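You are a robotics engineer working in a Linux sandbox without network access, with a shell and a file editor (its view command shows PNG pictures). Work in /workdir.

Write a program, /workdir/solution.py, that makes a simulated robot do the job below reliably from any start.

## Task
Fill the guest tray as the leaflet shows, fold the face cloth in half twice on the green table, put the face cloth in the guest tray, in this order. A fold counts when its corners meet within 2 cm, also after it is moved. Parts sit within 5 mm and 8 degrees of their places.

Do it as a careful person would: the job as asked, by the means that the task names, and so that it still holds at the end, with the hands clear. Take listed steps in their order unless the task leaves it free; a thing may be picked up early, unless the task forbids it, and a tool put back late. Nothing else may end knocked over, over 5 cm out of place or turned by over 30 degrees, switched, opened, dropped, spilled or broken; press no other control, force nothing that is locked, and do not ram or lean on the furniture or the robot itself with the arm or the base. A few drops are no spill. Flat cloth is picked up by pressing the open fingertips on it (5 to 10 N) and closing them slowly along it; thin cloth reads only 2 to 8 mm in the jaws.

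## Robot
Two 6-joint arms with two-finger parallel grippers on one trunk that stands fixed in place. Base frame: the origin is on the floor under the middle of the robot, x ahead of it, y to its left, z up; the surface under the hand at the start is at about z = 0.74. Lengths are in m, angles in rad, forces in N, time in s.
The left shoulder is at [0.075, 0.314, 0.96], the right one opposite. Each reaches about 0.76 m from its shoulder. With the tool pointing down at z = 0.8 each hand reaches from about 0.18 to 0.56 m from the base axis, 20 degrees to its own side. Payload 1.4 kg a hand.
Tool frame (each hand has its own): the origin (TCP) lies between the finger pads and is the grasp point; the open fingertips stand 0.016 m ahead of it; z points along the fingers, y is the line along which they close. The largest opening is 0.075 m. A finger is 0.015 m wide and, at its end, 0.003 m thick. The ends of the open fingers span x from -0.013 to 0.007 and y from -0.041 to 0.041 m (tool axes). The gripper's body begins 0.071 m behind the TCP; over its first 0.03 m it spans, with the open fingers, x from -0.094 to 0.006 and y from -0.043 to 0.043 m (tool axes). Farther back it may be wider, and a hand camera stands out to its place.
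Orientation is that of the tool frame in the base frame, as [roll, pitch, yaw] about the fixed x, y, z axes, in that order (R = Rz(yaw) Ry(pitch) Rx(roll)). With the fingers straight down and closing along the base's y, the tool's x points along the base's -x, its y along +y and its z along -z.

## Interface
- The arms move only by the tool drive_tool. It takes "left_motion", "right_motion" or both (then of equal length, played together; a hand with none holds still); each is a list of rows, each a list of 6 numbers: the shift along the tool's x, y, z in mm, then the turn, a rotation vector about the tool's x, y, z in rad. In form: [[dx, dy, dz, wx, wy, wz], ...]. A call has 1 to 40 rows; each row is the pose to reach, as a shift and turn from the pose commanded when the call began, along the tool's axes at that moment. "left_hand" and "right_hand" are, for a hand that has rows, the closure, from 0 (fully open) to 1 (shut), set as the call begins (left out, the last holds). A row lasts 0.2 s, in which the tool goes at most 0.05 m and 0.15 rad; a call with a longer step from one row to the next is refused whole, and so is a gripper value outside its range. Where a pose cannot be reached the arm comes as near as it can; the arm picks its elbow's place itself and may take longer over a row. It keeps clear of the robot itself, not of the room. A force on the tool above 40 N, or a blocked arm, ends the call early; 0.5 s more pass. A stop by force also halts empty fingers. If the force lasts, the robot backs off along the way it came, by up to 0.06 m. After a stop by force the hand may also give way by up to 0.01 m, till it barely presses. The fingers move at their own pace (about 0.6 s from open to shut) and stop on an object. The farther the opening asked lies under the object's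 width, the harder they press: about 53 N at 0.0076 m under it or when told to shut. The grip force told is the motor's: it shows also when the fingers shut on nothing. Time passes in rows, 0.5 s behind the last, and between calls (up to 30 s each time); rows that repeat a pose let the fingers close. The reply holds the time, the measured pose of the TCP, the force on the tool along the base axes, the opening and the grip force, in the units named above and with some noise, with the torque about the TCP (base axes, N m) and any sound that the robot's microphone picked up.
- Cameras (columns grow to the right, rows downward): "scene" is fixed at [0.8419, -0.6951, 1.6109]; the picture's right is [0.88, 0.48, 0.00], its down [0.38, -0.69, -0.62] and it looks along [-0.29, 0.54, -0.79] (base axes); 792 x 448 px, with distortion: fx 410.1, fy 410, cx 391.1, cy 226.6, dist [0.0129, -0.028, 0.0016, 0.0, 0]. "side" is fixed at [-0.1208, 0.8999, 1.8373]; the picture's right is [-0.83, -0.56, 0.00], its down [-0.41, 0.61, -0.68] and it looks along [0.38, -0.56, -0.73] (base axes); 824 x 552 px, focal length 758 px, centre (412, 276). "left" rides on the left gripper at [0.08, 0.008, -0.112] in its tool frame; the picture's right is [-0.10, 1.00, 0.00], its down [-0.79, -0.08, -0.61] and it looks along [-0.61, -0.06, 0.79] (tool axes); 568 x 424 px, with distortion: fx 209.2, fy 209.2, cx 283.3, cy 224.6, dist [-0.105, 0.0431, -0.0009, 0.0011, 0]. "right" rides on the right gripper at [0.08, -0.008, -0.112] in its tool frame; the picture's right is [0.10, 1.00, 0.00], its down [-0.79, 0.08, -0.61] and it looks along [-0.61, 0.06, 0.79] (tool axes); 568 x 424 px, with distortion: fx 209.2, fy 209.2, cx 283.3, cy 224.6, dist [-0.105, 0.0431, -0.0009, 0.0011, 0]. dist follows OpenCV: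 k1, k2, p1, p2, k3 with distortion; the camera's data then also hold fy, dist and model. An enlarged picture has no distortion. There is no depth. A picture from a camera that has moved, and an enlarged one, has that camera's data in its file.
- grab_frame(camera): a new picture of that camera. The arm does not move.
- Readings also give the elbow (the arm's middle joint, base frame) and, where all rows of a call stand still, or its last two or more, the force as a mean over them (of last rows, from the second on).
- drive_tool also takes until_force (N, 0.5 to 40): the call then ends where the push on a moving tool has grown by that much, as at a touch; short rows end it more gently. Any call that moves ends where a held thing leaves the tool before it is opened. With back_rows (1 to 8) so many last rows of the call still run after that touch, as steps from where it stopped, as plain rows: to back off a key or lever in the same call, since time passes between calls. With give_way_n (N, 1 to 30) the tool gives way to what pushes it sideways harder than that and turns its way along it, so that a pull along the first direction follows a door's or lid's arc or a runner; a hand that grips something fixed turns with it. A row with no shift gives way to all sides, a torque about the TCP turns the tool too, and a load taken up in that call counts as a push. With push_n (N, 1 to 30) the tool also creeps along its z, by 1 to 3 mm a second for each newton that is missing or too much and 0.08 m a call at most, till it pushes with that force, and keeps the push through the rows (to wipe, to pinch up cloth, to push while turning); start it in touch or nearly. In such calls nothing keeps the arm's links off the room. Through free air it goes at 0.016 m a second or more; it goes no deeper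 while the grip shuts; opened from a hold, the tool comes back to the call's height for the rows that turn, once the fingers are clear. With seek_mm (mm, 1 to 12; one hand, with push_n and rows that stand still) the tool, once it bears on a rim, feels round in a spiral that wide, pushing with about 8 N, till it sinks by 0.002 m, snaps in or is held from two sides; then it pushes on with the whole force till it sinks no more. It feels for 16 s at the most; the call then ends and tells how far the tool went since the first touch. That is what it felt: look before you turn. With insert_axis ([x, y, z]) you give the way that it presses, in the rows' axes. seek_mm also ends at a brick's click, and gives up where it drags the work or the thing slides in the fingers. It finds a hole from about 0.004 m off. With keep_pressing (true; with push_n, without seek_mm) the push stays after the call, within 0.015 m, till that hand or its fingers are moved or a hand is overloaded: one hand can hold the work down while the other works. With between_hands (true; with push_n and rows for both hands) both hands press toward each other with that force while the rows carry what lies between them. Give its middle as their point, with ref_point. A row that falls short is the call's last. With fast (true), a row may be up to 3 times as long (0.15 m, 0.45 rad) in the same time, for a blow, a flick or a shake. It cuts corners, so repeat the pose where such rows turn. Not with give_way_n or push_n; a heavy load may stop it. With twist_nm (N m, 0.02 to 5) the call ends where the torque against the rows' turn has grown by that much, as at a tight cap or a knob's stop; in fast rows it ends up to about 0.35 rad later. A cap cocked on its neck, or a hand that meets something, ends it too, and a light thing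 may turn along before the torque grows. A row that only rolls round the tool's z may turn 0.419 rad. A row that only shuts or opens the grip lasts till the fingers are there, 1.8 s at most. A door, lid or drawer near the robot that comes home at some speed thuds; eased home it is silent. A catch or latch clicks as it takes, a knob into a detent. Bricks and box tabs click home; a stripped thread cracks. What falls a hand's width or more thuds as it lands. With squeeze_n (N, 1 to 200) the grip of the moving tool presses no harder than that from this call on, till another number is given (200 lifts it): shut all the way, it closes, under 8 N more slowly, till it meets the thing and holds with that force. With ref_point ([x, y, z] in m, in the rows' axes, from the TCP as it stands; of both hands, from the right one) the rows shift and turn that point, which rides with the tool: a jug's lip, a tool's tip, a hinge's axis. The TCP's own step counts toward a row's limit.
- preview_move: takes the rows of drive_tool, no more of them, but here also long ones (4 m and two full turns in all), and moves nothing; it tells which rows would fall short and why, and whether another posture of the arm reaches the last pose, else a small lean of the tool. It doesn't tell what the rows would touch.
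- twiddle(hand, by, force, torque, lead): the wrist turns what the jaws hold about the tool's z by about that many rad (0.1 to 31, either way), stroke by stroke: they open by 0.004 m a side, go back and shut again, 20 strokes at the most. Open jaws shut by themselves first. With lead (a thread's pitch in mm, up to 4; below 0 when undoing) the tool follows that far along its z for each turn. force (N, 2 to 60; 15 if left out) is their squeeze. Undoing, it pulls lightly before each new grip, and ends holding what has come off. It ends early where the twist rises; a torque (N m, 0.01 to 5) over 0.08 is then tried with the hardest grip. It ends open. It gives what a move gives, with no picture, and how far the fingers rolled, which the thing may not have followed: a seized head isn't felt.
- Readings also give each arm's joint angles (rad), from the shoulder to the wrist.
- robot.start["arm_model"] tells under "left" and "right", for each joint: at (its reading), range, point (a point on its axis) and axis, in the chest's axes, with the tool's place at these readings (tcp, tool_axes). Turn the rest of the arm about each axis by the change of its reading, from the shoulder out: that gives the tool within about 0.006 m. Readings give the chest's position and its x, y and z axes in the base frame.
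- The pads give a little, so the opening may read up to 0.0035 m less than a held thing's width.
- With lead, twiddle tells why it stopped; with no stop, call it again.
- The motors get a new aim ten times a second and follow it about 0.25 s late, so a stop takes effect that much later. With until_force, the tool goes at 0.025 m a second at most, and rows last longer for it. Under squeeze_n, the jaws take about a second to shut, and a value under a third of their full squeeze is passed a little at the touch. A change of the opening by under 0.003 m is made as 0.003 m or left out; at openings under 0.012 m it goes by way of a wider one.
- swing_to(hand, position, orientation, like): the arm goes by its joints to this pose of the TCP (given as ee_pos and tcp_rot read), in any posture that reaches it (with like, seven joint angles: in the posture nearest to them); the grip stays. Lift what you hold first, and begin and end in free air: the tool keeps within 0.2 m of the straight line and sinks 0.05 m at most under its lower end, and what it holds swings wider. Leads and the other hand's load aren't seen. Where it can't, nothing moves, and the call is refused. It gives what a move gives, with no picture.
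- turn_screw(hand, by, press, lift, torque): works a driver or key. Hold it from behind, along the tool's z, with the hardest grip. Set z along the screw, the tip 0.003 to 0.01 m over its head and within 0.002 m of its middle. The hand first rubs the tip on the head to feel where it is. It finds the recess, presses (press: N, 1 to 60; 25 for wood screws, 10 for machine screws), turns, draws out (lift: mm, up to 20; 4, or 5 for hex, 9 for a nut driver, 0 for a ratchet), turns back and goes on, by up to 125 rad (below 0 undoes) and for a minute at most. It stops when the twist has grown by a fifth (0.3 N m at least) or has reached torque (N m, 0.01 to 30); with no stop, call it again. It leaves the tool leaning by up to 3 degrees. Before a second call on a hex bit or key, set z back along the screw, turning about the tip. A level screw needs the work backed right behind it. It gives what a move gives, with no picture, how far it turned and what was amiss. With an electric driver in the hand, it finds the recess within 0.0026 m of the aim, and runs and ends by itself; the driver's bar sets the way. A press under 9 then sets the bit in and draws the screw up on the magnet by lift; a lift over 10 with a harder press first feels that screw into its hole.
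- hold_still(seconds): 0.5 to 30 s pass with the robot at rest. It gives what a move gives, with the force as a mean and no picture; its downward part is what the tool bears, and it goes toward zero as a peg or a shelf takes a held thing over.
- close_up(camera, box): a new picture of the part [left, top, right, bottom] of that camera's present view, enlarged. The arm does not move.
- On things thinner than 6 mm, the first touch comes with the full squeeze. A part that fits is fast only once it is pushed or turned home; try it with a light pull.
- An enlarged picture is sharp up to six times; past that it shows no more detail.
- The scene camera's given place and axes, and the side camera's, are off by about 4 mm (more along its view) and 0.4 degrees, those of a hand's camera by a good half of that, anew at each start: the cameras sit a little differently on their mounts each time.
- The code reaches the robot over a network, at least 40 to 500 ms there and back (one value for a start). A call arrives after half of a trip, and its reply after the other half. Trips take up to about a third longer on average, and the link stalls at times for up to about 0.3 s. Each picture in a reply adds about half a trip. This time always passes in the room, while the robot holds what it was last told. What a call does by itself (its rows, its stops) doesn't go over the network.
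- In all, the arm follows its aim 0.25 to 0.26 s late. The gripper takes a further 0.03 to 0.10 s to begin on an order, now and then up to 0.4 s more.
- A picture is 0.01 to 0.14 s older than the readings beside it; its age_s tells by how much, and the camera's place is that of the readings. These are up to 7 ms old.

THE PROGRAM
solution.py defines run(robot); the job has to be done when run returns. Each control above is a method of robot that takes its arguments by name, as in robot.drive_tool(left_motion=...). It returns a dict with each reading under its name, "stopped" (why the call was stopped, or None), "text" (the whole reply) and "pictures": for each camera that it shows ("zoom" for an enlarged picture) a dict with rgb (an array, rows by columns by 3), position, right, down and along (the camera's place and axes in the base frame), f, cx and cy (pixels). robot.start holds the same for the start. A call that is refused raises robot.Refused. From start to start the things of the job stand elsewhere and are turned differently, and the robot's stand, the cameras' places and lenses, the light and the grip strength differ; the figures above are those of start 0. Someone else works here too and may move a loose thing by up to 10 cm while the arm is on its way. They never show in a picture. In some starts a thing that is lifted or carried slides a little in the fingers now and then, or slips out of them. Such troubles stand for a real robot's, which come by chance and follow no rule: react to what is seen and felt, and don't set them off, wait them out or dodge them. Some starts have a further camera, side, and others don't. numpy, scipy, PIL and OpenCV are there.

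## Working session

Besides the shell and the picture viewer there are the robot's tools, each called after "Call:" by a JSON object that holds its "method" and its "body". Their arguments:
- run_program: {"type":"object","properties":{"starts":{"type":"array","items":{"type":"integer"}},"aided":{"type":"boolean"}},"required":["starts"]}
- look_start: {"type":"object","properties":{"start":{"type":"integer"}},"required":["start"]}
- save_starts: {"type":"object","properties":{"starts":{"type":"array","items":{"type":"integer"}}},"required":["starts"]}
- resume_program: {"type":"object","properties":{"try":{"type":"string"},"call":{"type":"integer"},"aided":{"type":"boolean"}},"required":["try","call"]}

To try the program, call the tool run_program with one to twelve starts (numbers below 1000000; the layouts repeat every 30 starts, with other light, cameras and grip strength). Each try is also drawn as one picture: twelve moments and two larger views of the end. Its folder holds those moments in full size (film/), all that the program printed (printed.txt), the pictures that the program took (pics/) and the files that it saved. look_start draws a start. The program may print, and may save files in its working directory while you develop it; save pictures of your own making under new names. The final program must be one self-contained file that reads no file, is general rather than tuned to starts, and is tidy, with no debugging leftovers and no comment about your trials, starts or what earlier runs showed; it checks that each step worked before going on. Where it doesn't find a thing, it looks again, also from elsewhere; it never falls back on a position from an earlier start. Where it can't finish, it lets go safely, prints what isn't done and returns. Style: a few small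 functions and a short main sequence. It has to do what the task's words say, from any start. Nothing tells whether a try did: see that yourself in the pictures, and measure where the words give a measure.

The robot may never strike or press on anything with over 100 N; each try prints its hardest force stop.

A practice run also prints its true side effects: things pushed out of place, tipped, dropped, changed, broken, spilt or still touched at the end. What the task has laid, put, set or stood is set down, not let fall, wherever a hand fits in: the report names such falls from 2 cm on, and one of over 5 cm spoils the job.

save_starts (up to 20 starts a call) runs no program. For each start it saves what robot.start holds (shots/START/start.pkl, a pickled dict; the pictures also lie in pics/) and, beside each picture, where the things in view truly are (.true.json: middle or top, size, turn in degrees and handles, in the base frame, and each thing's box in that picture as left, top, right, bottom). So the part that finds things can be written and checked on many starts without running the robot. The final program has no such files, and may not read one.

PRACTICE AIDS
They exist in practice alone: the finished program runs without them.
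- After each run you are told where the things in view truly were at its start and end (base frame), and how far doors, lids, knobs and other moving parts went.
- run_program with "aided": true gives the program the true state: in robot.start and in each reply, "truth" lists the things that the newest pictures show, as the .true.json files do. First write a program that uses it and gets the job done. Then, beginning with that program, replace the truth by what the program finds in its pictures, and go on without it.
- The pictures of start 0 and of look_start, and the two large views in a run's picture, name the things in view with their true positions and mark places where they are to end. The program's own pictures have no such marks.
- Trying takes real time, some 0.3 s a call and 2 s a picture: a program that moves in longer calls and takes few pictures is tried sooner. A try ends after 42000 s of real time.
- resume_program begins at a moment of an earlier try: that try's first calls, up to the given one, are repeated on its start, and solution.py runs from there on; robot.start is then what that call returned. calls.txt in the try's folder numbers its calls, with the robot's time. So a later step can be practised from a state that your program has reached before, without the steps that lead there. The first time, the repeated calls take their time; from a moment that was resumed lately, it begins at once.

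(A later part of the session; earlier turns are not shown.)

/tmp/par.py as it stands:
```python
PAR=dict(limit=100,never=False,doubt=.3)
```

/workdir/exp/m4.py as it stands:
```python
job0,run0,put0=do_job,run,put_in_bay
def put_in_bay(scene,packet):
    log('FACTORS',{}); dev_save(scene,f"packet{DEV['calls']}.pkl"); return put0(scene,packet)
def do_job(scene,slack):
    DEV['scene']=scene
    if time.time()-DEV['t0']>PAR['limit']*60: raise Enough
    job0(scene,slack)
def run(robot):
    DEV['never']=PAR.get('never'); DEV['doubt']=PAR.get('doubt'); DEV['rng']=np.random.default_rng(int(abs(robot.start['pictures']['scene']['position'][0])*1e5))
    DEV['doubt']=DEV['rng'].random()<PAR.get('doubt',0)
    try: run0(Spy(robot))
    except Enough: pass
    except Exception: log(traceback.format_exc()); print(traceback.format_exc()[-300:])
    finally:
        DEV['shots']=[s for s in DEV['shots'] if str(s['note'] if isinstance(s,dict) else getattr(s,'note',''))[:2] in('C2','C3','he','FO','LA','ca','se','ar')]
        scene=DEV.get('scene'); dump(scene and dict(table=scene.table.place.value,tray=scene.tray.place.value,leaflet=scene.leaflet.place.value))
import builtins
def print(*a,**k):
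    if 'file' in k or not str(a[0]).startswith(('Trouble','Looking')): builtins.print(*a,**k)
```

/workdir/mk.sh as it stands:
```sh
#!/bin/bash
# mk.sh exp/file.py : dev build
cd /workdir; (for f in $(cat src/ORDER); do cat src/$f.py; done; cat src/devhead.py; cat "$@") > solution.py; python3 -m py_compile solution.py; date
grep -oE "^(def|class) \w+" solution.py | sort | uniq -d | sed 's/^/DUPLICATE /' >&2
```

View /workdir/v/s.png

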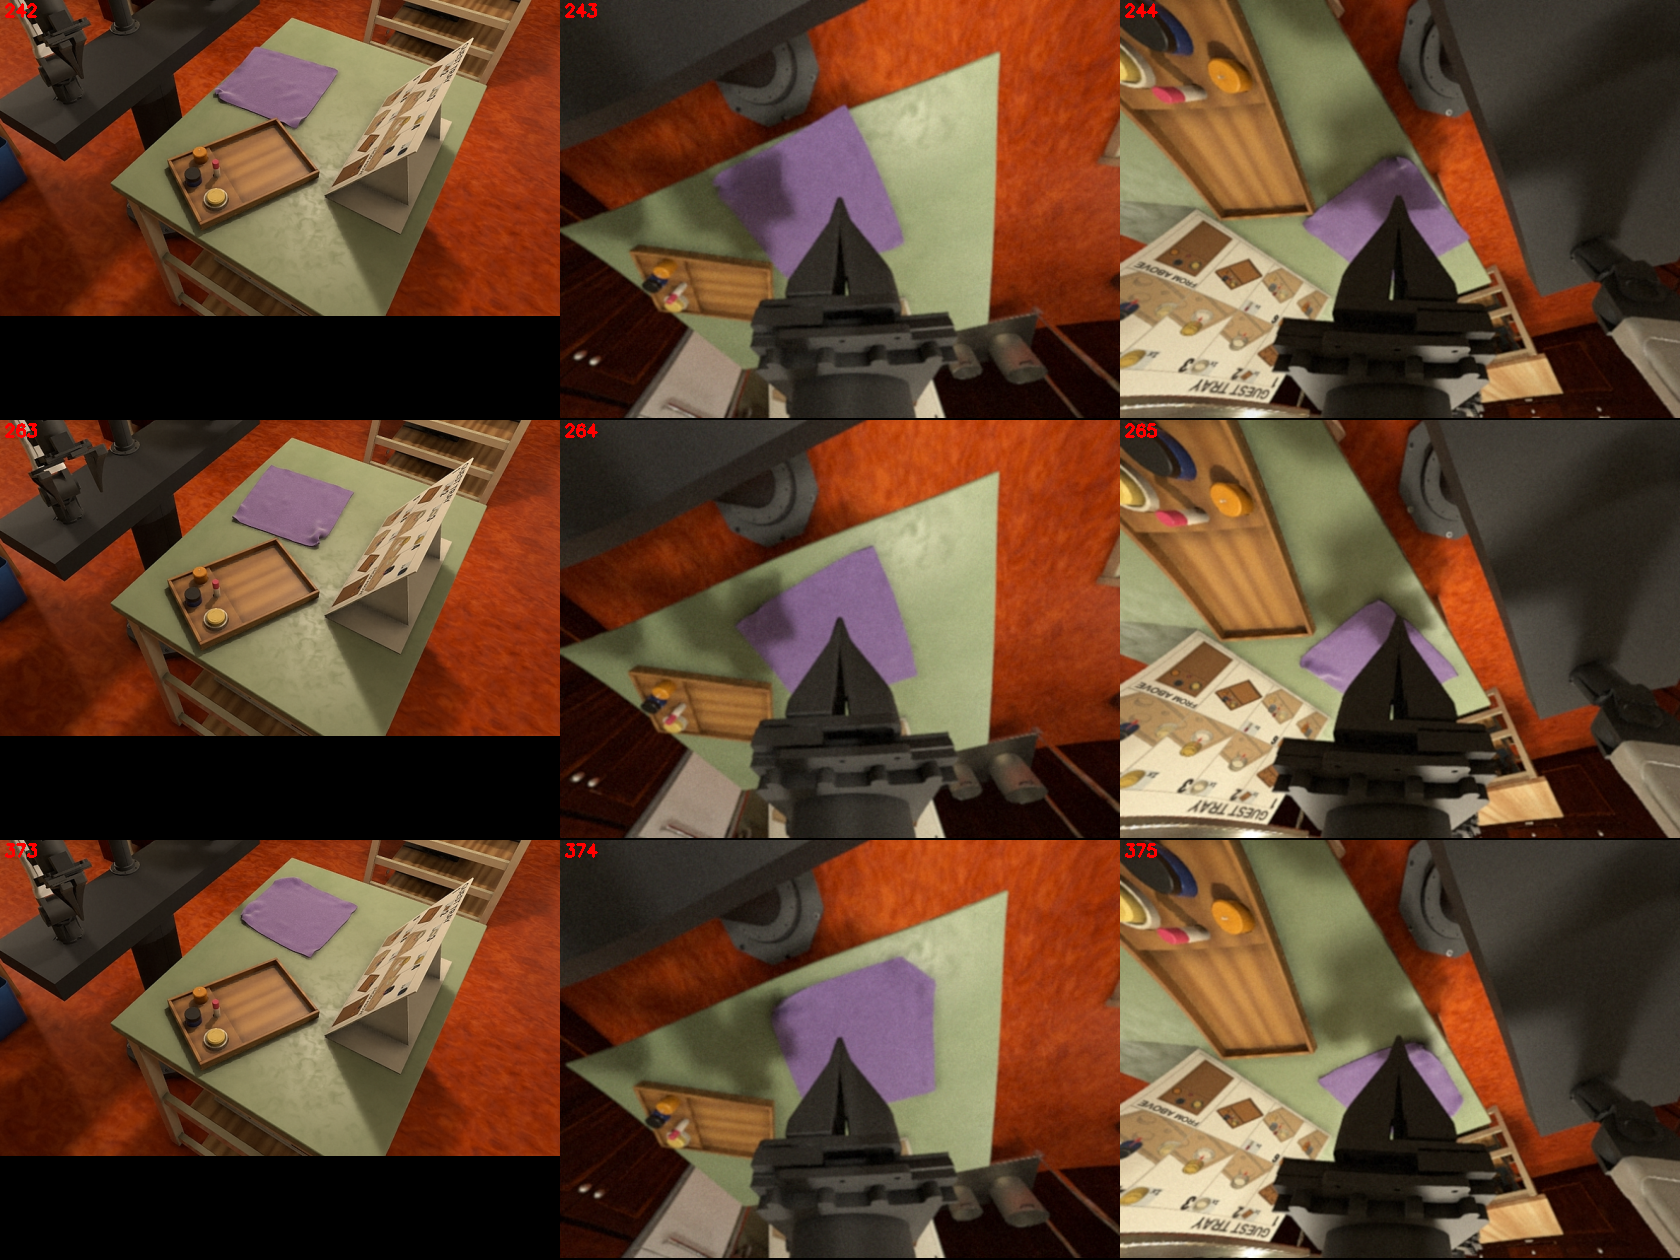

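```bash
cd /workdir && ls && wc -l src/*.py && cat m4.sh tr.sh lg.sh && ls runs | tail -5
```

```text
__pycache__
att.py
bench.py
body.py
cal.pkl
calq.py
cs.py
cv.py
dev.py
dry.py
dry2.py
dry3.py
dry4.py
dry5.py
e_tmp.py
ed.py
ev.py
ev2.py
exp
f1.py
f10.py
f11.py
f12.py
f13.py
f2.py
f3.py
f4.py
f5.py
f6.py
f7.py
f7b.py
f8.py
f9.py
final.py
fp.py
kin1.py
kin2.py
kin3.py
kin4.py
kin5.py
kin6.py
kin7.py
lg.sh
loc.py
loc2.py
m3.sh
m4.sh
mass.sh
mc.py
mk.sh
mkr.sh
mont.py
par.sh
ph.py
pics
pv.py
r.sh
rp.py
runs
seen.py
shots
solution.py
src
st.py
start0
sv.py
t1.py
t2.py
t3.py
t4.py
t5.py
t6.py
tr.sh
v
vw.py
vw2.py
    53 src/cam.py
   113 src/corners.py
   102 src/devhead.py
    63 src/edge0.py
   147 src/fit.py
   223 src/fold.py
   189 src/handle.py
    83 src/kin.py
    60 src/main.py
   130 src/outline.py
   153 src/parts.py
   367 src/rig.py
   220 src/scene.py
   149 src/spread.py
   377 src/stow.py
    67 src/survey.py
   136 src/things.py
  2632 total
#!/bin/bash
cd /workdir; echo "PAR=dict($1)" > /tmp/par.py; ./mk.sh /tmp/par.py exp/m4.py 2>&1 | grep -v "DUPLICATE def \(run\|do_job\|put_in_bay\)"
for d in runs/$1; do echo "== $d"; grep -h "TROUBLE\|RELAY\|INSIDE\|STOPPED.*\(force\|block\|short\)\|FLAT\|ACCEPT" $d/log.txt | sed -E 's/ t[0-9]* p[0-9]*//; s/(FLAT|ACCEPT).*/\1/; s/TROUBLE (the )?//; s/corners of the cloth do not meet/NOMEET/; s/^\[c([0-9]+)\]/\1/; s/INSIDE.*/BAY/; s/ +$//' | cut -c1-90 | uniq -f1 -c | sed -E 's/^ +1 //; s/^ +([0-9]+) /\1x /' | tr '\n' ';'; echo; done
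#!/bin/bash
# lg.sh run from to [width]
awk -v a=$2 -v b=$3 '{c=substr($1,3)+0} /^\[c/{on=(c>=a&&c<=b)} on' /workdir/runs/$1/log.txt | grep -vE "\] (miss|nudge|peer|tray|SAVED) |stops so far" | cut -c1-${4:-200}
070_start65
070_start66
070_start75
070_start85
070_start88
```

```bash
cd /workdir && cat src/main.py src/spread.py
```

```text
# ------------------------------------------------------------------- the job

ATTEMPTS = 36


def look_over(rig):
    """Calibrate the robot and find all the things on the table."""
    table, tray, leaflet, shots = survey(rig)
    scene = Scene(rig, table, tray, leaflet)
    take_stock(scene, [scene.overview()] + [shots[i] for i in (1, 3, 8, 10, 16)])
    return scene


def do_job(scene, within):
    """Do the steps in their order; a cloth that has come to the tray untidily is taken out and folded anew."""
    if scene.cloth_at_tray:
        clear_bay(scene)
        check_parts(scene)
        scene.cloth_at_tray = False
    fill_tray(scene)
    way = put_in_bay(scene, fold_twice(scene, within))
    dev_parked_zoom(scene, "LAID")
    check_in_bay(scene, way, within)
    dev_accept(scene)
    if not check_parts(scene):
        raise Trouble("a part has left its place")


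def empty_hands(scene):
    """Set down whatever the hands hold, and lift them off the table."""
    if any(holding(arm) for arm in scene.rig.arms) or scene.loose():
        back_off(scene)
    for arm in filter(holding, scene.rig.arms):
        make_way(scene, arm)
        put_down(scene, arm, plan_relay(scene, arm, arm.load))
    let_go(scene)


def run(robot):
    rig, scene = Rig(robot), None
    for attempt in range(ATTEMPTS):
        try:
            scene = scene or look_over(rig)
            do_job(scene, MEET + 0.002 * ramp(attempt, ATTEMPTS / 2, ATTEMPTS))
            print("Done: the tray is filled and the folded cloth lies in it.")
            break
        except (Trouble, ValueError, robot.Refused) as trouble:
            log("TROUBLE", trouble, "" if isinstance(trouble, Trouble) else traceback.format_exc())
            print(f"Trouble: {trouble}.")
            with contextlib.suppress(Trouble):
                if scene:
                    empty_hands(scene)
    else:
        undone = [part.name for part in (scene.parts if scene else make_parts()) if not part.stowed]
        print("Not done: not properly in the tray are the", ", ".join(undone + ["folded cloth"]))
    with contextlib.suppress(Trouble):
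        if scene:
            make_way(scene)


# ------------------------------------------------------- spreading the cloth

NIP_GAP, BITE = 0.045, 0.035
# How far ahead of the work place and how high the hands go while they lay a hanging cloth down.
LAY_OUTWARDS = np.array([(-0.02, 0.33), (0.01, 0.265), (0.09, 0.19), (0.18, 0.11), (0.23, 0.065), (0.275, 0.025), (0.3, 0.009)])
LAY_INWARDS = np.array([(0.36, 0.33), (0.33, 0.265), (0.25, 0.19), (0.16, 0.11), (0.11, 0.065), (0.065, 0.025), (0.03, 0.009)])


def work_place(scene, wanted=0.12):
    """The middle of the near edge of a free square beside the tray, as far to the left as wanted if there is room."""
    near, left = scene.table.place.value[:2] + Table.size * [-0.5, 0.5]
    beside = scene.tray.world(Tray.corners)[:, 1].max() + 0.045 + SIDE / 2
    return np.array([max(near + 0.015, 0.26), max(beside, min(wanted, left - 0.05 - SIDE / 2))])


def corner_nips(scene, arm, corner, along, inward):
    """The rating, the tool's pose, the closing shift and the point that is held, for each way to pinch a corner."""
    diagonal = unit(along + inward)
    for across, merit in ((diagonal, 0.5), (along, 0), (inward, 0)):
        held = corner + BITE * unit(across + diagonal)
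        for rating, pose in footings(scene, arm, held - across * NIP_GAP / 2, across, NIP_GAP):
            yield rating + merit, pose, across * 0.4 * NIP_GAP, held


def laying_ways(scene, nips, span, place, course, lean):
    """The poses that take two pinched points up, square them to the robot and lay the cloth down behind them."""
    left, right = (nips[arm][3] for arm in scene.rig.arms)
    swerve = wrap(np.pi / 2 - angle_of(left - right))
    stages = [(1, place + [ahead, 0], height) for ahead, height in course]
    stages = [(share, stages[0][1], height) for share, height in ((0, 0.1), (0.25, 0.22), (0.5, 0.29), (0.75, 0.33))] + stages
    ways = {}
    for arm, (_, pose, shift, _) in nips.items():
        ways[arm] = [lifted(shifted(pose, shift), 0.03)]
        for share, goal, height in stages:
            half = SIDES[arm.side] * (share * span * unit(left - right) + (1 - share) * (left - right)) / 2
            spot = share * goal + (1 - share) * (left + right) / 2 + turn(2, share * swerve)[:2, :2] @ half
            ways[arm].append(reaching(arm, spot, height, heading_of(arm, pose) + share * swerve, lean))
    return ways


def plan_laying(scene, ends, place, courses, whole=False):
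    """The poses and shifts that pinch the ends of an edge and the ways on along the course for a near or a far edge, or None."""
    along = unit(ends[1] - ends[0])
    options = []
    for arms in (scene.rig.arms, scene.rig.arms[::-1]):
        swerve = wrap(-SIDES[arms[0].side] * np.pi / 2 - angle_of(along))
        choices = [list(corner_nips(scene, arm, end, sign * along, leftwards(along)))
                   for arm, end, sign in zip(arms, ends, (1, -1))] if abs(swerve) < 2.1 else [[]]
        for pair in itertools.product(*choices):
            twists = [abs(heading_of(arm, n[1]) + swerve - arm.bearing(place + [0.15, 0])) for arm, n in zip(arms, pair)]
            rating = pair[0][0] + pair[1][0] - np.sum(ramp(np.array(twists), 1.4, 3)) * 2
            options.append((rating, dict(zip(arms, pair)), courses[arms[0] is scene.rig.right]))
    options = (option for option in sorted(options, key=first, reverse=True)
               if is_free(scene, {arm: [n[1], lifted(n[1], HOVER)] for arm, n in option[1].items()}))
    for _, nips, course in itertools.islice(options, 25):
        span = np.linalg.norm(np.subtract(*[n[3] for n in nips.values()]))
        span += SIDE - 0.004 - np.linalg.norm(ends[1] - ends[0]) if whole else 0
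        for lean in (0, 0.4, 0.8):
            with contextlib.suppress(Trouble):
                ways = laying_ways(scene, nips, span, place, course, lean)
                if is_free(scene, ways):
                    log("laying", ends, course[0], "span", span, lean, [(arm.side, n[0], n[2]) for arm, n in nips.items()])
                    return {arm: n[1] for arm, n in nips.items()}, {arm: n[2] for arm, n in nips.items()}, ways
    return None


def lay_by_edge(scene, outline, known, last, turn_over):
    """Lift the cloth by a long straight stretch, best an edge of its own, and lay it down; gives where it was let go."""
    rated = []
    for ends, cornered in straight_edges(outline):
        length = np.linalg.norm(ends[1] - ends[0])
        cornered = np.maximum(cornered, [0.7 * any(np.linalg.norm(end - corner) < 0.05 for corner in known) for end in ends])
        again = len(last) == 2 and shortfalls(ends, last).max() < 0.07
        whole = abs(length - SIDE + 0.012) < 0.025 and cornered.min() > 0.3
        rated.append((cornered.sum() + whole - 5 * abs(length - SIDE) - 3 * again, ends, whole))
    log("edges", [(r, e) for r, e, _ in sorted(rated, key=first, reverse=True)[:3]])
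    for rating, ends, whole in sorted(rated, key=first, reverse=True)[:3]:
        plan = rating > 0 and plan_laying(scene, ends, work_place(scene), (LAY_INWARDS, LAY_OUTWARDS)[::-1 if turn_over else 1], whole)
        if plan:
            dev_mark(ends)
            poses, shifts, ways = plan
            hover(scene, poses, NIP_GAP)
            nip(scene, poses, shifts)
            carry(scene, ways)
            release(scene, scene.rig.arms)
            return [tips(way[-1])[:2] for way in ways.values()]
    return None


def lay_by_tip(scene, outline, middle, depth):
    """Hang the cloth from an outlying point and lay it down with its lowest corner trailing; gives where it was let go."""
    arm = scene.rig.left
    end = np.minimum(work_place(scene) + [0.14, 0.26], [1, scene.table.place.value[1] + Table.size[1] / 2 - 0.07])
    start = end - [0, 0.42]
    for tip, _ in peaks(outline, np.linalg.norm(outline - middle, axis=1), 8, 0.05):
        inward = unit(outline.mean(0) - tip)
        sides = unit(inward - leftwards(inward)), unit(inward + leftwards(inward))
        for _, pose, shift, held in sorted(corner_nips(scene, arm, tip + depth * inward, *sides), key=first, reverse=True)[:6]:
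            stages = [(held, 0.1), ((held + start) / 2, 0.33), (start, 0.43)]
            stages += [(start + share * (end - start), height) for share, height in ((0.2, 0.34), (0.55, 0.18), (0.9, 0.03), (1, 0.012))]
            roll = heading_of(arm, pose) - arm.bearing(held)
            try:
                way = [reaching(arm, spot, height, arm.bearing(spot) + roll) for spot, height in stages]
            except Trouble:
                continue
            if is_free(scene, {arm: [lifted(pose, 0.03), *way]}):
                dev_mark([tip])
                hover(scene, {arm: pose}, NIP_GAP)
                nip(scene, {arm: pose}, {arm: shift})
                carry(scene, {arm: way}, 0.18)
                release(scene, [arm])
                return [end]
    raise Trouble("the cloth is out of reach")


def spread_cloth(scene):
    """Lay the cloth out flat; gives its corners."""
    last, known, best, idle, smoothed, misses = [], [], 0, 0, 0, 0
    for _ in range(16):
        outline = see_cloth(scene)
        square, share = quadrangle(outline), share_open(outline)
        short = shortfalls(outline, square)
        squarish = np.abs(side_lengths(square) - SIDE).max() < 0.025 and share > 0.85
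        log("open", share, side_lengths(square), short)
        if squarish and short.max() < 0.011:
            return square
        try:
            if squarish and short.max() < 0.05 and smoothed < 3:
                smoothed += 1
                corner = square[short.argmax()]
                way = unit(corner - nearest(outline, corner))
                dev_mark([corner - way * (2 * short.max() + 0.015), corner])
                smooth_out(scene, corner - way * (2 * short.max() + 0.015), way)
                continue
            best, idle = (share, 0) if share > best + 0.04 else (best, idle + 1)
            if len(last) == 1:
                known = known + [outline[np.linalg.norm(outline - last[0], axis=1).argmax()]]
            laid = last and idle < 3 and lay_by_edge(scene, outline, known, last, smoothed > 1)
            if not laid:
                laid, best = lay_by_tip(scene, outline, np.mean(last or outline, 0), 0.012 * (misses % 4)), 0
            last, known, smoothed, misses = laid, laid if last else [], 0, 0
        except Trouble as trouble:
            log("TROUBLE", trouble)
            print(f"Looking again: {trouble}.")
            let_go(scene)
            last, known, misses = [], [], misses + 1
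    raise Trouble("the cloth does not come to lie flat")
```

```bash
cd /workdir && cat src/fold.py src/handle.py
```

```text
# --------------------------------------------------------- folding the cloth

LAY_DOUBLE = np.array([(-0.04, 0.32), (-0.04, 0.31), (-0.04, 0.3), (0, 0.28), (0.06, 0.26), (0.12, 0.228), (0.175, 0.18),
                       (0.205, 0.135), (0.13, 0.125), (0.08, 0.085), (0.065, 0.06), (0.03, 0.012)])
# Where the fingertips go to lay the packet down: inwards from its open edge, aside of the bay's middle, and how high.
LAY_PACKET = ((0.055, 0.022, 0.21), (0.055, 0.022, 0.12), (0.035, 0.03, 0.08), (0.005, 0.03, 0.045), (-0.02, 0.012, 0.022))
MEET = 0.018


def lay_lower_half(scene, ways, place):
    """Lay down the lower half of the hanging cloth, anew if its hem is tucked under; gives its two corners."""
    for attempt in range(3):
        carry(scene, {arm: (way[13:5:-3] if attempt else way[:5]) + way[5:-1] + [way[-2]] * 2 for arm, way in ways.items()})
        with contextlib.suppress(Trouble):
            corners = [sight_corner(scene, arm, place + [0.02, side * SIDE / 2], [0, -side], [1, 0], 0.003, 0.75)
                       for arm, side in zip(scene.rig.arms, (1, -1))]
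            if abs(np.linalg.norm(corners[1] - corners[0]) - SIDE + 0.003) < 0.012:
                return corners
        log("RELAY")
    raise Trouble("the lower half of the cloth does not lie flat")


def fold_first(scene, square):
    """Lift the flat cloth by its near corners and lay them on the other two; gives the lower layer's right corner."""
    rig, ends, place = scene.rig, square[[3, 0]], work_place(scene, 0.175)
    edge = unit(ends[1] - ends[0])
    plan = plan_laying(scene, ends, place, [LAY_DOUBLE] * 2)
    if not plan:
        raise Trouble("the cloth is out of reach")
    poses, shifts, ways = plan
    hover(scene, poses, NIP_GAP)
    errors = [sight_corner(scene, arm, end, SIDES[arm.side] * edge, leftwards(edge), 0.005) - end for arm, end in zip(rig.arms, ends)]
    if np.abs(errors).max() > 0.02:
        raise Trouble("the cloth is not where it was")
    held = nip(scene, {arm: shifted(poses[arm], 0.7 * error) for arm, error in zip(rig.arms, errors)}, shifts)
    ends = ends + 0.7 * np.array(errors)
    corners = lay_lower_half(scene, ways, place)
    along = unit(corners[1] - corners[0])
    swerve, goals = turn(2, angle_of(along) - angle_of(ends[1] - ends[0])), {}
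    for arm, corner, end in zip(rig.arms, corners, ends):
        # The upper layer is laid a little askew: it will run ahead on the inside of the second fold.
        log("lower", arm.side, corner)
        corner = corner + 0.01 * along
        goals[arm] = tips_at(corner + swerve[:2, :2] @ (held[arm] - end), 0, swerve @ poses[arm][1])
        log("goal", arm.side, end, held[arm], corner, tips(goals[arm]))
    set_down(scene, goals, leftwards(along), 0.01)
    return at_level(corners[1] + 0.004 * leftwards(along), TABLE_Z)


def scoop(scene, arm, poses, gaps):
    """Pinch up both layers of an edge: the hand tilts as it closes, so that the outer finger stays on the table."""
    hover(scene, {arm: poses[0]}, gaps[0])
    confirm_outline(scene, arm)
    sunk = touch_down(scene, {arm: poses[0]}, 8)[arm][0][2] - poses[0][0][2]
    for pose, gap in zip(poses[1:], gaps[1:]):
        with contextlib.suppress(Slip):
            scene.rig.play({arm: [pressing(arm, lifted(pose, sunk), 8 if gap else 6)] * 3}, {arm: gap}, NIP_SQUEEZE)
        log("scoop", arm.gap * 1000, (tips(arm.pose()) - tips(pose)) * 1000, DEV["last"][arm.side + "_wrist_force"])


def fold_second(scene, strip, left, right):
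    """Turn the left end of the strip over on to its right end, in an arc that keeps it taut, and sweep its edge open."""
    (arm, watcher), gaps = scene.rig.arms, (0.062, 0.042, 0.022, 0.0)
    along = unit(strip[:2].mean(0) - strip[2:].mean(0))
    across = leftwards(along)
    held, end = left + 0.079 * across + 0.0325 * along, right + 0.072 * across - 0.038 * along
    stages = [(held - along * max(gap, 0.01) / 2, 0, -tilt) for gap, tilt in zip(gaps, (0.07, 0.1, 0.195, 0.3))]
    stages += [(held + (end - held) * (1 - np.cos(angle)) / 2, 0.012 + 0.021 * angle / np.pi + 0.09 * np.sin(angle),
                np.interp(angle, (0.3, 2), (-0.3, 0.6))) for angle in np.linspace(0.1, np.pi, 15)]
    stages += [(end + 0.055 * along, 0.033, 0.35), (end + 0.055 * along, 0.1, 0.2)]
    way = tilted_way(stages, along, 1, 0.35)
    make_way(scene, watcher)
    travel(scene, watcher, watcher.solve(*reaching(watcher, strip[0] + [0.04, -0.34], 0.24, 1.0)), 1e-4)
    if not is_free(scene, {arm: way[:4] + [within_reach(arm, pose) for pose in way[4:]]}):
        raise Trouble("the cloth is out of reach")
    log("flip", *[np.linalg.norm(within_reach(arm, way[i])[1] - way[i][1]) * 0.707 for i in (4, -3, -2)])
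    corner = sight_corner(scene, watcher, strip[0], across, -along, 0.006)
    scoop(scene, arm, way, gaps)
    carry(scene, {arm: [within_reach(arm, pose) for pose in way[4:-9]]}, 0.12)
    slide = sight_corner(scene, watcher, strip[0], across, -along, 0.006) - corner
    log("slide2", slide)
    way = [within_reach(arm, shifted(pose, slide)) for pose in way[-9:]]
    carry(scene, {arm: way[:-2] + [way[-3]] * 2}, 0.12)
    scene.rig.settle(arm, way[-3][0], 0.003, weights=(1, 1, 0.3), rounds=2)
    dev_zoom(scene, "held")
    scene.rig.grip({arm: 0.04})
    scene.rig.follow({arm: way[-2:]}, 0.08)
    return slide


def folded_to(scene, depth, height, within=0.025):
    """The corners of the folded cloth, which has to be half as wide as the flat one, and so deep."""
    outline = see_cloth(scene, height)
    corners = quadrangle(outline)
    log("folded", corners, side_lengths(corners), shortfalls(outline, corners))
    if np.abs(side_lengths(corners) - [SIDE / 2, depth] * 2).max() > within or shortfalls(outline, corners).max() > within:
        raise Trouble("the fold is not neat")
    return corners


def several(corners):
    """Whether these are corners of more than one layer, and not just the top and the bottom of one."""
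    return len(corners) > 1 and (span_of(corners) > 0.005 or np.ptp(corners[:, 2]) > 0.0085)


def meeting(corners, enough, within):
    """Make sure that enough corners of layers are seen and that they lie close together."""
    if not enough or span_of(corners) > within:
        raise Trouble("the corners of the cloth do not meet")


def fold_twice(scene, within):
    """Spread the cloth and fold it, looking at the layers' corners after each fold; gives the packet's corners."""
    square = spread_cloth(scene)
    log("FLAT", dev_cloth())
    lowest = fold_first(scene, square)
    dev_parked_zoom(scene, "FOLD1")
    strip = folded_to(scene, SIDE, 0.006)
    DEV["note"] = "C1"
    left = layer_corners(scene, strip, 3, 0.008)
    meeting(left, len(left) > 1, within + 0.0005)
    DEV["note"] = "C0"
    right = layer_corners(scene, strip, 0, 0.008)
    right = right if several(right) else np.r_[[lowest], right]
    meeting(right, len(right) > 1, within + 0.0005)
    right[:, :2] += fold_second(scene, strip, middle_of(left), middle_of(right))
    dev_parked_zoom(scene, "FOLD2")
    packet = folded_to(scene, SIDE / 2, 0.012)
    DEV["note"] = "C2"
    layers = layer_corners(scene, packet, 0, 0.014)
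    log("LAYERS", right, layers)
    meeting(np.r_[right, layers], several(layers), within)
    return packet


def tilted_way(stages, along, side, lean):
    """The tool's poses for stages of spot, height and tilt, with the fingers closing along a direction."""
    across = leftwards(along)
    return [tips_at(spot, height, spin(at_level(across, 0.0) * tilt) @ hand_axes(angle_of(side * across), lean))
            for spot, height, tilt in stages]


def ways_into_bay(scene, arm, pose, side, lean):
    """The rating, the poses and the inward direction of each way to lay the cloth, held by its open edge, into the bay."""
    middle = scene.tray.world([*Tray.bay, 0])[:2]
    for quarter, tilt, more in itertools.product(np.arange(4) * np.pi / 2, (0.5, 0.35, 0.2, 0.05), (0, 0.2, 0.4, 0.6)):
        along = turn(2, scene.tray.place.value[2] + quarter)[:2, 0]
        way = [tips_at(tips(pose) - 0.03 * unit(pose[1][:, 1] * [side, side, 0]), height, pose[1]) for height in (0.09, 0.21)]
        way += tilted_way([(middle + back * along + aside * leftwards(along), height, -tilt) for back, aside, height in LAY_PACKET],
                          along, side, lean + more)
        with contextlib.suppress(Trouble):
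            way[:4] = [within_reach(arm, high) for high in way[:4]]
            rating, opened = ease(arm, way[-1]), arm.solve(*shifted(way[-1], -0.03 * along))
            if rating is None or opened is None or scene.gap_to_parts(arm, opened) < 0.015:
                continue
            if is_free(scene, {arm: [pose, *way]}):
                yield rating + 2 * (tilt - more) + 0.2 * way[-1][1][:, 1] @ pose[1][:, 1] - 0.2 * np.sin(quarter), way, along


def put_in_bay(scene, packet):
    """Pinch the open edge of the folded cloth and lay it in the tray's bay; gives the way that its corners point."""
    arm, gaps = scene.rig.right, (OPENING, 0.058, 0.042, 0.028, 0.0)
    make_way(scene, arm)
    along = unit(packet[2:].mean(0) - packet[:2].mean(0))
    held = [0.63, 0.37] @ packet[:2] + 0.06 * along
    stages = [(held - along * max(gap, 0.018) * np.cos(tilt) / 2, 0.007, -tilt) for gap, tilt in zip(gaps, (0.19, 0.24, 0.33, 0.5, 0.6))]
    options = []
    for side, lean in itertools.product((1, -1), (0.05, -0.2, 0.28)):
        poses = tilted_way(stages, along, side, lean)
        if is_free(scene, {arm: [lifted(poses[0], HOVER), *poses]}):
            options += [(rating - lean ** 2, poses, side, lean) for rating, _, _ in ways_into_bay(scene, arm, poses[-1], side, lean)]
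    if not options:
        raise Trouble("the cloth is out of reach")
    _, poses, side, lean = max(options, key=first)
    log("grab", side, lean)
    scoop(scene, arm, poses, gaps)
    pose, scene.cloth_at_tray = poses[-1], True
    for _ in range(3):
        _, way, along = max(ways_into_bay(scene, arm, pose, side, lean), key=first, default=[None] * 3)
        if not way:
            raise Trouble("the bay is out of reach")
        carry(scene, {arm: way[:3]}, 0.1)
        dev_zoom(scene, "carried", 0.15)
        before = scene.tray.world(Tray.corners)
        scene.find_tray_again([scene.overview(), scene.rig.look(arm)])
        if np.abs(scene.tray.world(Tray.corners) - before).max() < 0.008:
            break
    carry(scene, {arm: way[3:] + way[-1:]}, 0.07)
    dev_zoom(scene, "held")
    for gap in (0.035, 0.055, OPENING):
        scene.rig.follow({arm: [shifted(way[-1], -along * (gap - 0.015) / 2)] * 2}, gaps={arm: gap})
    lift_off(scene, [arm])
    log("bay", along, scene.tray.place.value)
    return unit(leftwards(along) - along)


def check_in_bay(scene, way, within):
    """Make sure that the cloth lies inside the bay, and that its corners, which point this way, still meet."""
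    packet = folded_to(scene, SIDE / 2, 0.018, 0.035)
    log("INSIDE", *[f(scene.tray.local(at_level(scene.outline, TABLE_Z))[:, :2] - Tray.bay, 0) for f in (np.min, np.max)])
    if np.abs(scene.tray.local(at_level(scene.outline, TABLE_Z))[:, :2] - Tray.bay).max() > 0.105:
        raise Trouble("the cloth lies on the tray's rim")
    DEV["note"] = "C3"
    layers = layer_corners(scene, packet, (packet @ way).argmax(), 0.02)
    meeting(layers, several(layers), within)


def clear_bay(scene):
    """If the cloth is in the bay, bring it back to the work place, high over the parts."""
    arm, outline = scene.rig.right, see_cloth(scene, 0.012)
    spots = scene.tray.world(at_level(Tray.bay + block((-0.05, -0.05), (0.05, 0.05), 0.025), 0.0))[:, :2]
    depths = [cv2.pointPolygonTest(outline.astype(np.float32), tuple(spot), True) for spot in spots]
    options = [(rating + 50 * depth, pose) for spot, depth in zip(spots, depths) if depth > max(0.01, max(depths) - 0.02)
               for across in ring(1, 8)[:4] for rating, pose in footings(scene, arm, spot, across, OPENING)]
    if options:
        pose = lifted(max(options, key=first)[1], Tray.floor + 0.008)
        hover(scene, {arm: pose}, OPENING)
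        nip(scene, {arm: pose}, {arm: np.zeros(2)}, 14)
        carry(scene, {arm: [reaching(arm, tips(pose), height, heading_of(arm, pose)) for height in (0.1, 0.25, 0.38)]})
        let_go(scene)
        log("TAKEN", dev_cloth(), [dev_offset(scene, p) for p in scene.parts[2:]])


# -------------------------------------------------------- handling the cloth

TOE = np.array([0.002, 0.0, TIP])
STIFFNESS = np.array([90, 90, 90, 18, 14, 14])
NIP_SQUEEZE, EMPTY, WIDEST_ROLL = 25, 0.0007, 1.8


def tips_at(spot, height, axes):
    """The tool's pose that has the fingertips at a height over a spot of the table."""
    return at_level(spot, TABLE_Z + height) - axes @ TOE, axes


def tips(pose):
    return pose[0] + pose[1] @ TOE


def shifted(pose, way):
    return pose[0] + at_level(way, 0.0), pose[1]


def within_reach(arm, pose):
    """The pose, leaned outwards or inwards about the fingertips as far as the arm needs to reach it."""
    aside = turn(2, arm.bearing(tips(pose)))[:, 1]
    for lean in sorted(np.arange(-22, 43) * 0.04, key=abs):
        leaned = tips_at(tips(pose), tips(pose)[2] - TABLE_Z, spin(-lean * aside) @ pose[1])
        q = arm.solve(*leaned, 0.12)
        if q is not None and arm.leeway(q) > 0.003:
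            return leaned
    raise Trouble("a pose is out of reach")


def reaching(arm, spot, height, heading, lean=0.0):
    """The tool's pose over a spot that comes nearest to a heading and an outward lean."""
    roll = np.clip(heading - arm.bearing(spot), -WIDEST_ROLL, WIDEST_ROLL)
    return within_reach(arm, tips_at(spot, height, hand_axes(arm.bearing(spot), lean, roll)))


def heading_of(arm, pose):
    """Where the hand's camera faces, as an angle near the arm's bearing."""
    return arm.bearing(pose[0]) + wrap(angle_of(pose[1][:, 1]) - np.pi / 2 - arm.bearing(pose[0]))


def footings(scene, arm, spot, across, gap):
    """The rating and the tool's pose for each way that the fingertips can stand level on a spot."""
    for way, lean in itertools.product((1, -1), (0.05, -0.2, 0.28, -0.42, 0.5, 0.7, 0.88)):
        pose = tips_at(spot, 0, hand_axes(angle_of(way * leftwards(across)), lean))
        rating = ease(arm, pose, np.array([0.05, 0.05, 0.15, 0.05, 0.05, 0.05]))
        if rating is not None:
            rating -= lean ** 2 + crowding(scene, arm, lifted(pose, 0.003), None, gap)
            if rating > -np.inf:
                yield rating, pose


def is_free(scene, ways):
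    """Whether the arms can go through equally many poses together and meet nothing but the table top."""
    ways = spaced({arm: [way[0], *way] for arm, way in ways.items()}, 0.05, 0.2)
    paths = {arm: [arm.solve(*pose, 0.01) for pose in way] for arm, way in ways.items()}
    if any(q is None for path in paths.values() for q in path):
        dev_why("reach", [[i for i, q in enumerate(path) if q is None] for path in paths.values()])
        return False
    for arm, path in paths.items():
        other = scene.rig.other(arm)
        for i, q in enumerate(path):
            room = scene.room(arm, q, 0.03, neighbour=other.bulk(paths[other][i] if other in paths else other.goal))
            room[0, 1] = np.inf
            if room.min() < 0:
                dev_why(arm.side, i, len(path), np.unravel_index(room.argmin(), room.shape), room.min())
                return False
    return True


def pressing(arm, pose, force):
    """The posture to aim at for the fingertips to press down with a force at this pose."""
    q = arm.solve(*pose)
    if q is None:
        raise Trouble("a pose is out of reach")
    levers = jacobian(arm.side, q)
    lift = levers[2] + np.cross(levers[3:].T, pose[1] @ TOE)[:, 2]
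    return np.clip(q - force * lift / STIFFNESS, *arm.limits.T)


def hover(scene, poses, gap):
    for arm, pose in poses.items():
        travel(scene, arm, arm.solve(*lifted(pose, HOVER)), max(gap, 1e-4))


def touch_down(scene, poses, force):
    """Press the hovering fingertips on the cloth at poses on the table; gives the poses at which they have met it."""
    rig = scene.rig
    rig.follow({arm: [lifted(pose, 0.03)] * 3 for arm, pose in poses.items()}, 0.07)
    for arm, pose in poses.items():
        rig.settle(arm, lifted(pose, 0.03)[0], 0.0025, weights=(1, 1, 0.2), rounds=2)
    rig.follow({arm: [lifted(arm.aim(), -0.03)] * 2 for arm in poses}, 0.06)
    poses = {arm: lifted(pose, arm.pose()[0][2] - pose[0][2] - 0.002) for arm, pose in poses.items()}
    rig.play({arm: [pressing(arm, pose, share * force) for share in (0.5, 1, 1)] for arm, pose in poses.items()})
    log("pressed", [((tips(pose) - TABLE_Z * UP) * 1000, (tips(arm.pose()) - tips(pose)) * 1000, DEV["last"][arm.side + "_wrist_force"]) for arm, pose in poses.items()])
    return poses


def rub(scene, poses, shifts, force, rows, **grip):
    """Move pressing fingertips evenly along the table."""
    shares = [*np.linspace(0, 1, rows + 1)[1:], 1, 1]
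    scene.rig.play({arm: [pressing(arm, shifted(pose, share * shifts[arm]), force) for share in shares]
                    for arm, pose in poses.items()}, **grip)
    return {arm: shifted(pose, shifts[arm]) for arm, pose in poses.items()}


def nip(scene, poses, shifts, force=6):
    """Pinch up the cloth, shifting the hands as they close for one finger to stay; gives the points that are held."""
    poses = touch_down(scene, poses, force)
    poses = rub(scene, poses, shifts, force, 4, gaps={arm: 0.0 for arm in poses}, squeeze=NIP_SQUEEZE)
    log("shut", [(arm.gap * 1000, (tips(arm.pose()) - tips(pose)) * 1000) for arm, pose in poses.items()])
    held = {arm: tips(arm.pose())[:2] for arm in poses}
    carry(scene, {arm: [lifted(pose, 0.005), lifted(pose, 0.025)] for arm, pose in poses.items()})
    return held


def carry(scene, ways, speed=0.14):
    """Move the hands that hold the cloth."""
    scene.rig.follow(ways, speed)
    if min(arm.gap for arm in ways) < EMPTY:
        raise Trouble("the cloth is not in the fingers")


def lift_off(scene, arms):
    try:
        scene.rig.follow({arm: [lifted(arm.pose(), 0.015), reaching(arm, tips(arm.pose()), 0.09, heading_of(arm, arm.pose()))]
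                          for arm in arms}, 0.1)
    except Trouble:
        scene.rig.swing({arm: arm.q - [0, 0.2, 0, 0, 0, 0] for arm in arms})


def release(scene, arms):
    scene.rig.grip({arm: 0.04 for arm in arms})
    lift_off(scene, arms)


def set_down(scene, poses, inward, height):
    """Bring pinched points down at poses on the table, drawing the cloth straight behind them, and let go."""
    poses = {arm: within_reach(arm, lifted(pose, height + 0.014)) for arm, pose in poses.items()}
    carry(scene, {arm: [within_reach(arm, lifted(shifted(pose, 0.012 * inward), 0.021)), pose, pose, pose]
                  for arm, pose in poses.items()}, 0.06)
    for arm, pose in poses.items():
        scene.rig.settle(arm, pose[0], 0.002, weights=(1, 1, 0.3))
    scene.rig.follow({arm: [lifted(arm.aim(), pose[0][2] - 0.014 - arm.pose()[0][2])] * 2 for arm, pose in poses.items()}, 0.05)
    log("set down", [(arm.pose()[0] - pose[0]) * 1000 for arm, pose in poses.items()])
    release(scene, poses)


def let_go(scene):
    """After a mishap, lower what the hands still hold of the cloth on to the work place and take them away."""
    def holds(arm):
        return EMPTY < arm.gap < 0.028 and tips(arm.pose())[2] > TABLE_Z + 0.05
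    for arm in sorted(scene.rig.arms[::-1], key=holds):
        spot, heading = tips(arm.pose()), heading_of(arm, arm.pose())
        with contextlib.suppress(Trouble):
            if holds(arm) and not holds(scene.rig.other(arm)):
                make_way(scene, arm)
                stages = [(0.1, spot[2] - TABLE_Z), *np.linspace((0.13, spot[2] - TABLE_Z), (0.18, 0.035), 5)]
                way = [reaching(arm, work_place(scene) + [ahead, 0], height, heading) for ahead, height in stages]
                while way and not is_free(scene, {arm: way}):
                    way.pop()
                scene.rig.follow({arm: [arm.aim(), *way]})
        with contextlib.suppress(Trouble):
            scene.rig.grip({arm: 0.045})
            if tips(arm.pose())[2] < TABLE_Z + 0.07:
                lift_off(scene, [arm])


def best_footing(scene, spot, across, gap, shift):
    """The arm and the tool's pose that are best for pressing on a spot and moving on from there."""
    options = [(rating, arm, pose) for arm in scene.rig.arms for rating, pose in footings(scene, arm, spot, across, gap)
               if is_free(scene, {arm: [pose, shifted(pose, shift), lifted(shifted(pose, shift), 0.03)]})]
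    if not options:
        raise Trouble("the cloth is out of reach")
    return max(options, key=first)[1:]


def smooth_out(scene, spot, way):
    """Hold the cloth down at a spot with one finger while the other strokes it the given way."""
    arm, pose = best_footing(scene, spot, way, OPENING, way * OPENING / 2)
    tilted = tips_at(spot, 0, spin(at_level(leftwards(way), 0.0) * -0.05) @ pose[1])
    hover(scene, {arm: tilted}, 0)
    poses = touch_down(scene, {arm: tilted}, 3)
    for gap in np.linspace(0, OPENING, 4)[1:]:
        poses = rub(scene, poses, {arm: way * OPENING / 6}, 3, 1, gaps={arm: gap})
    lift_off(scene, [arm])
```

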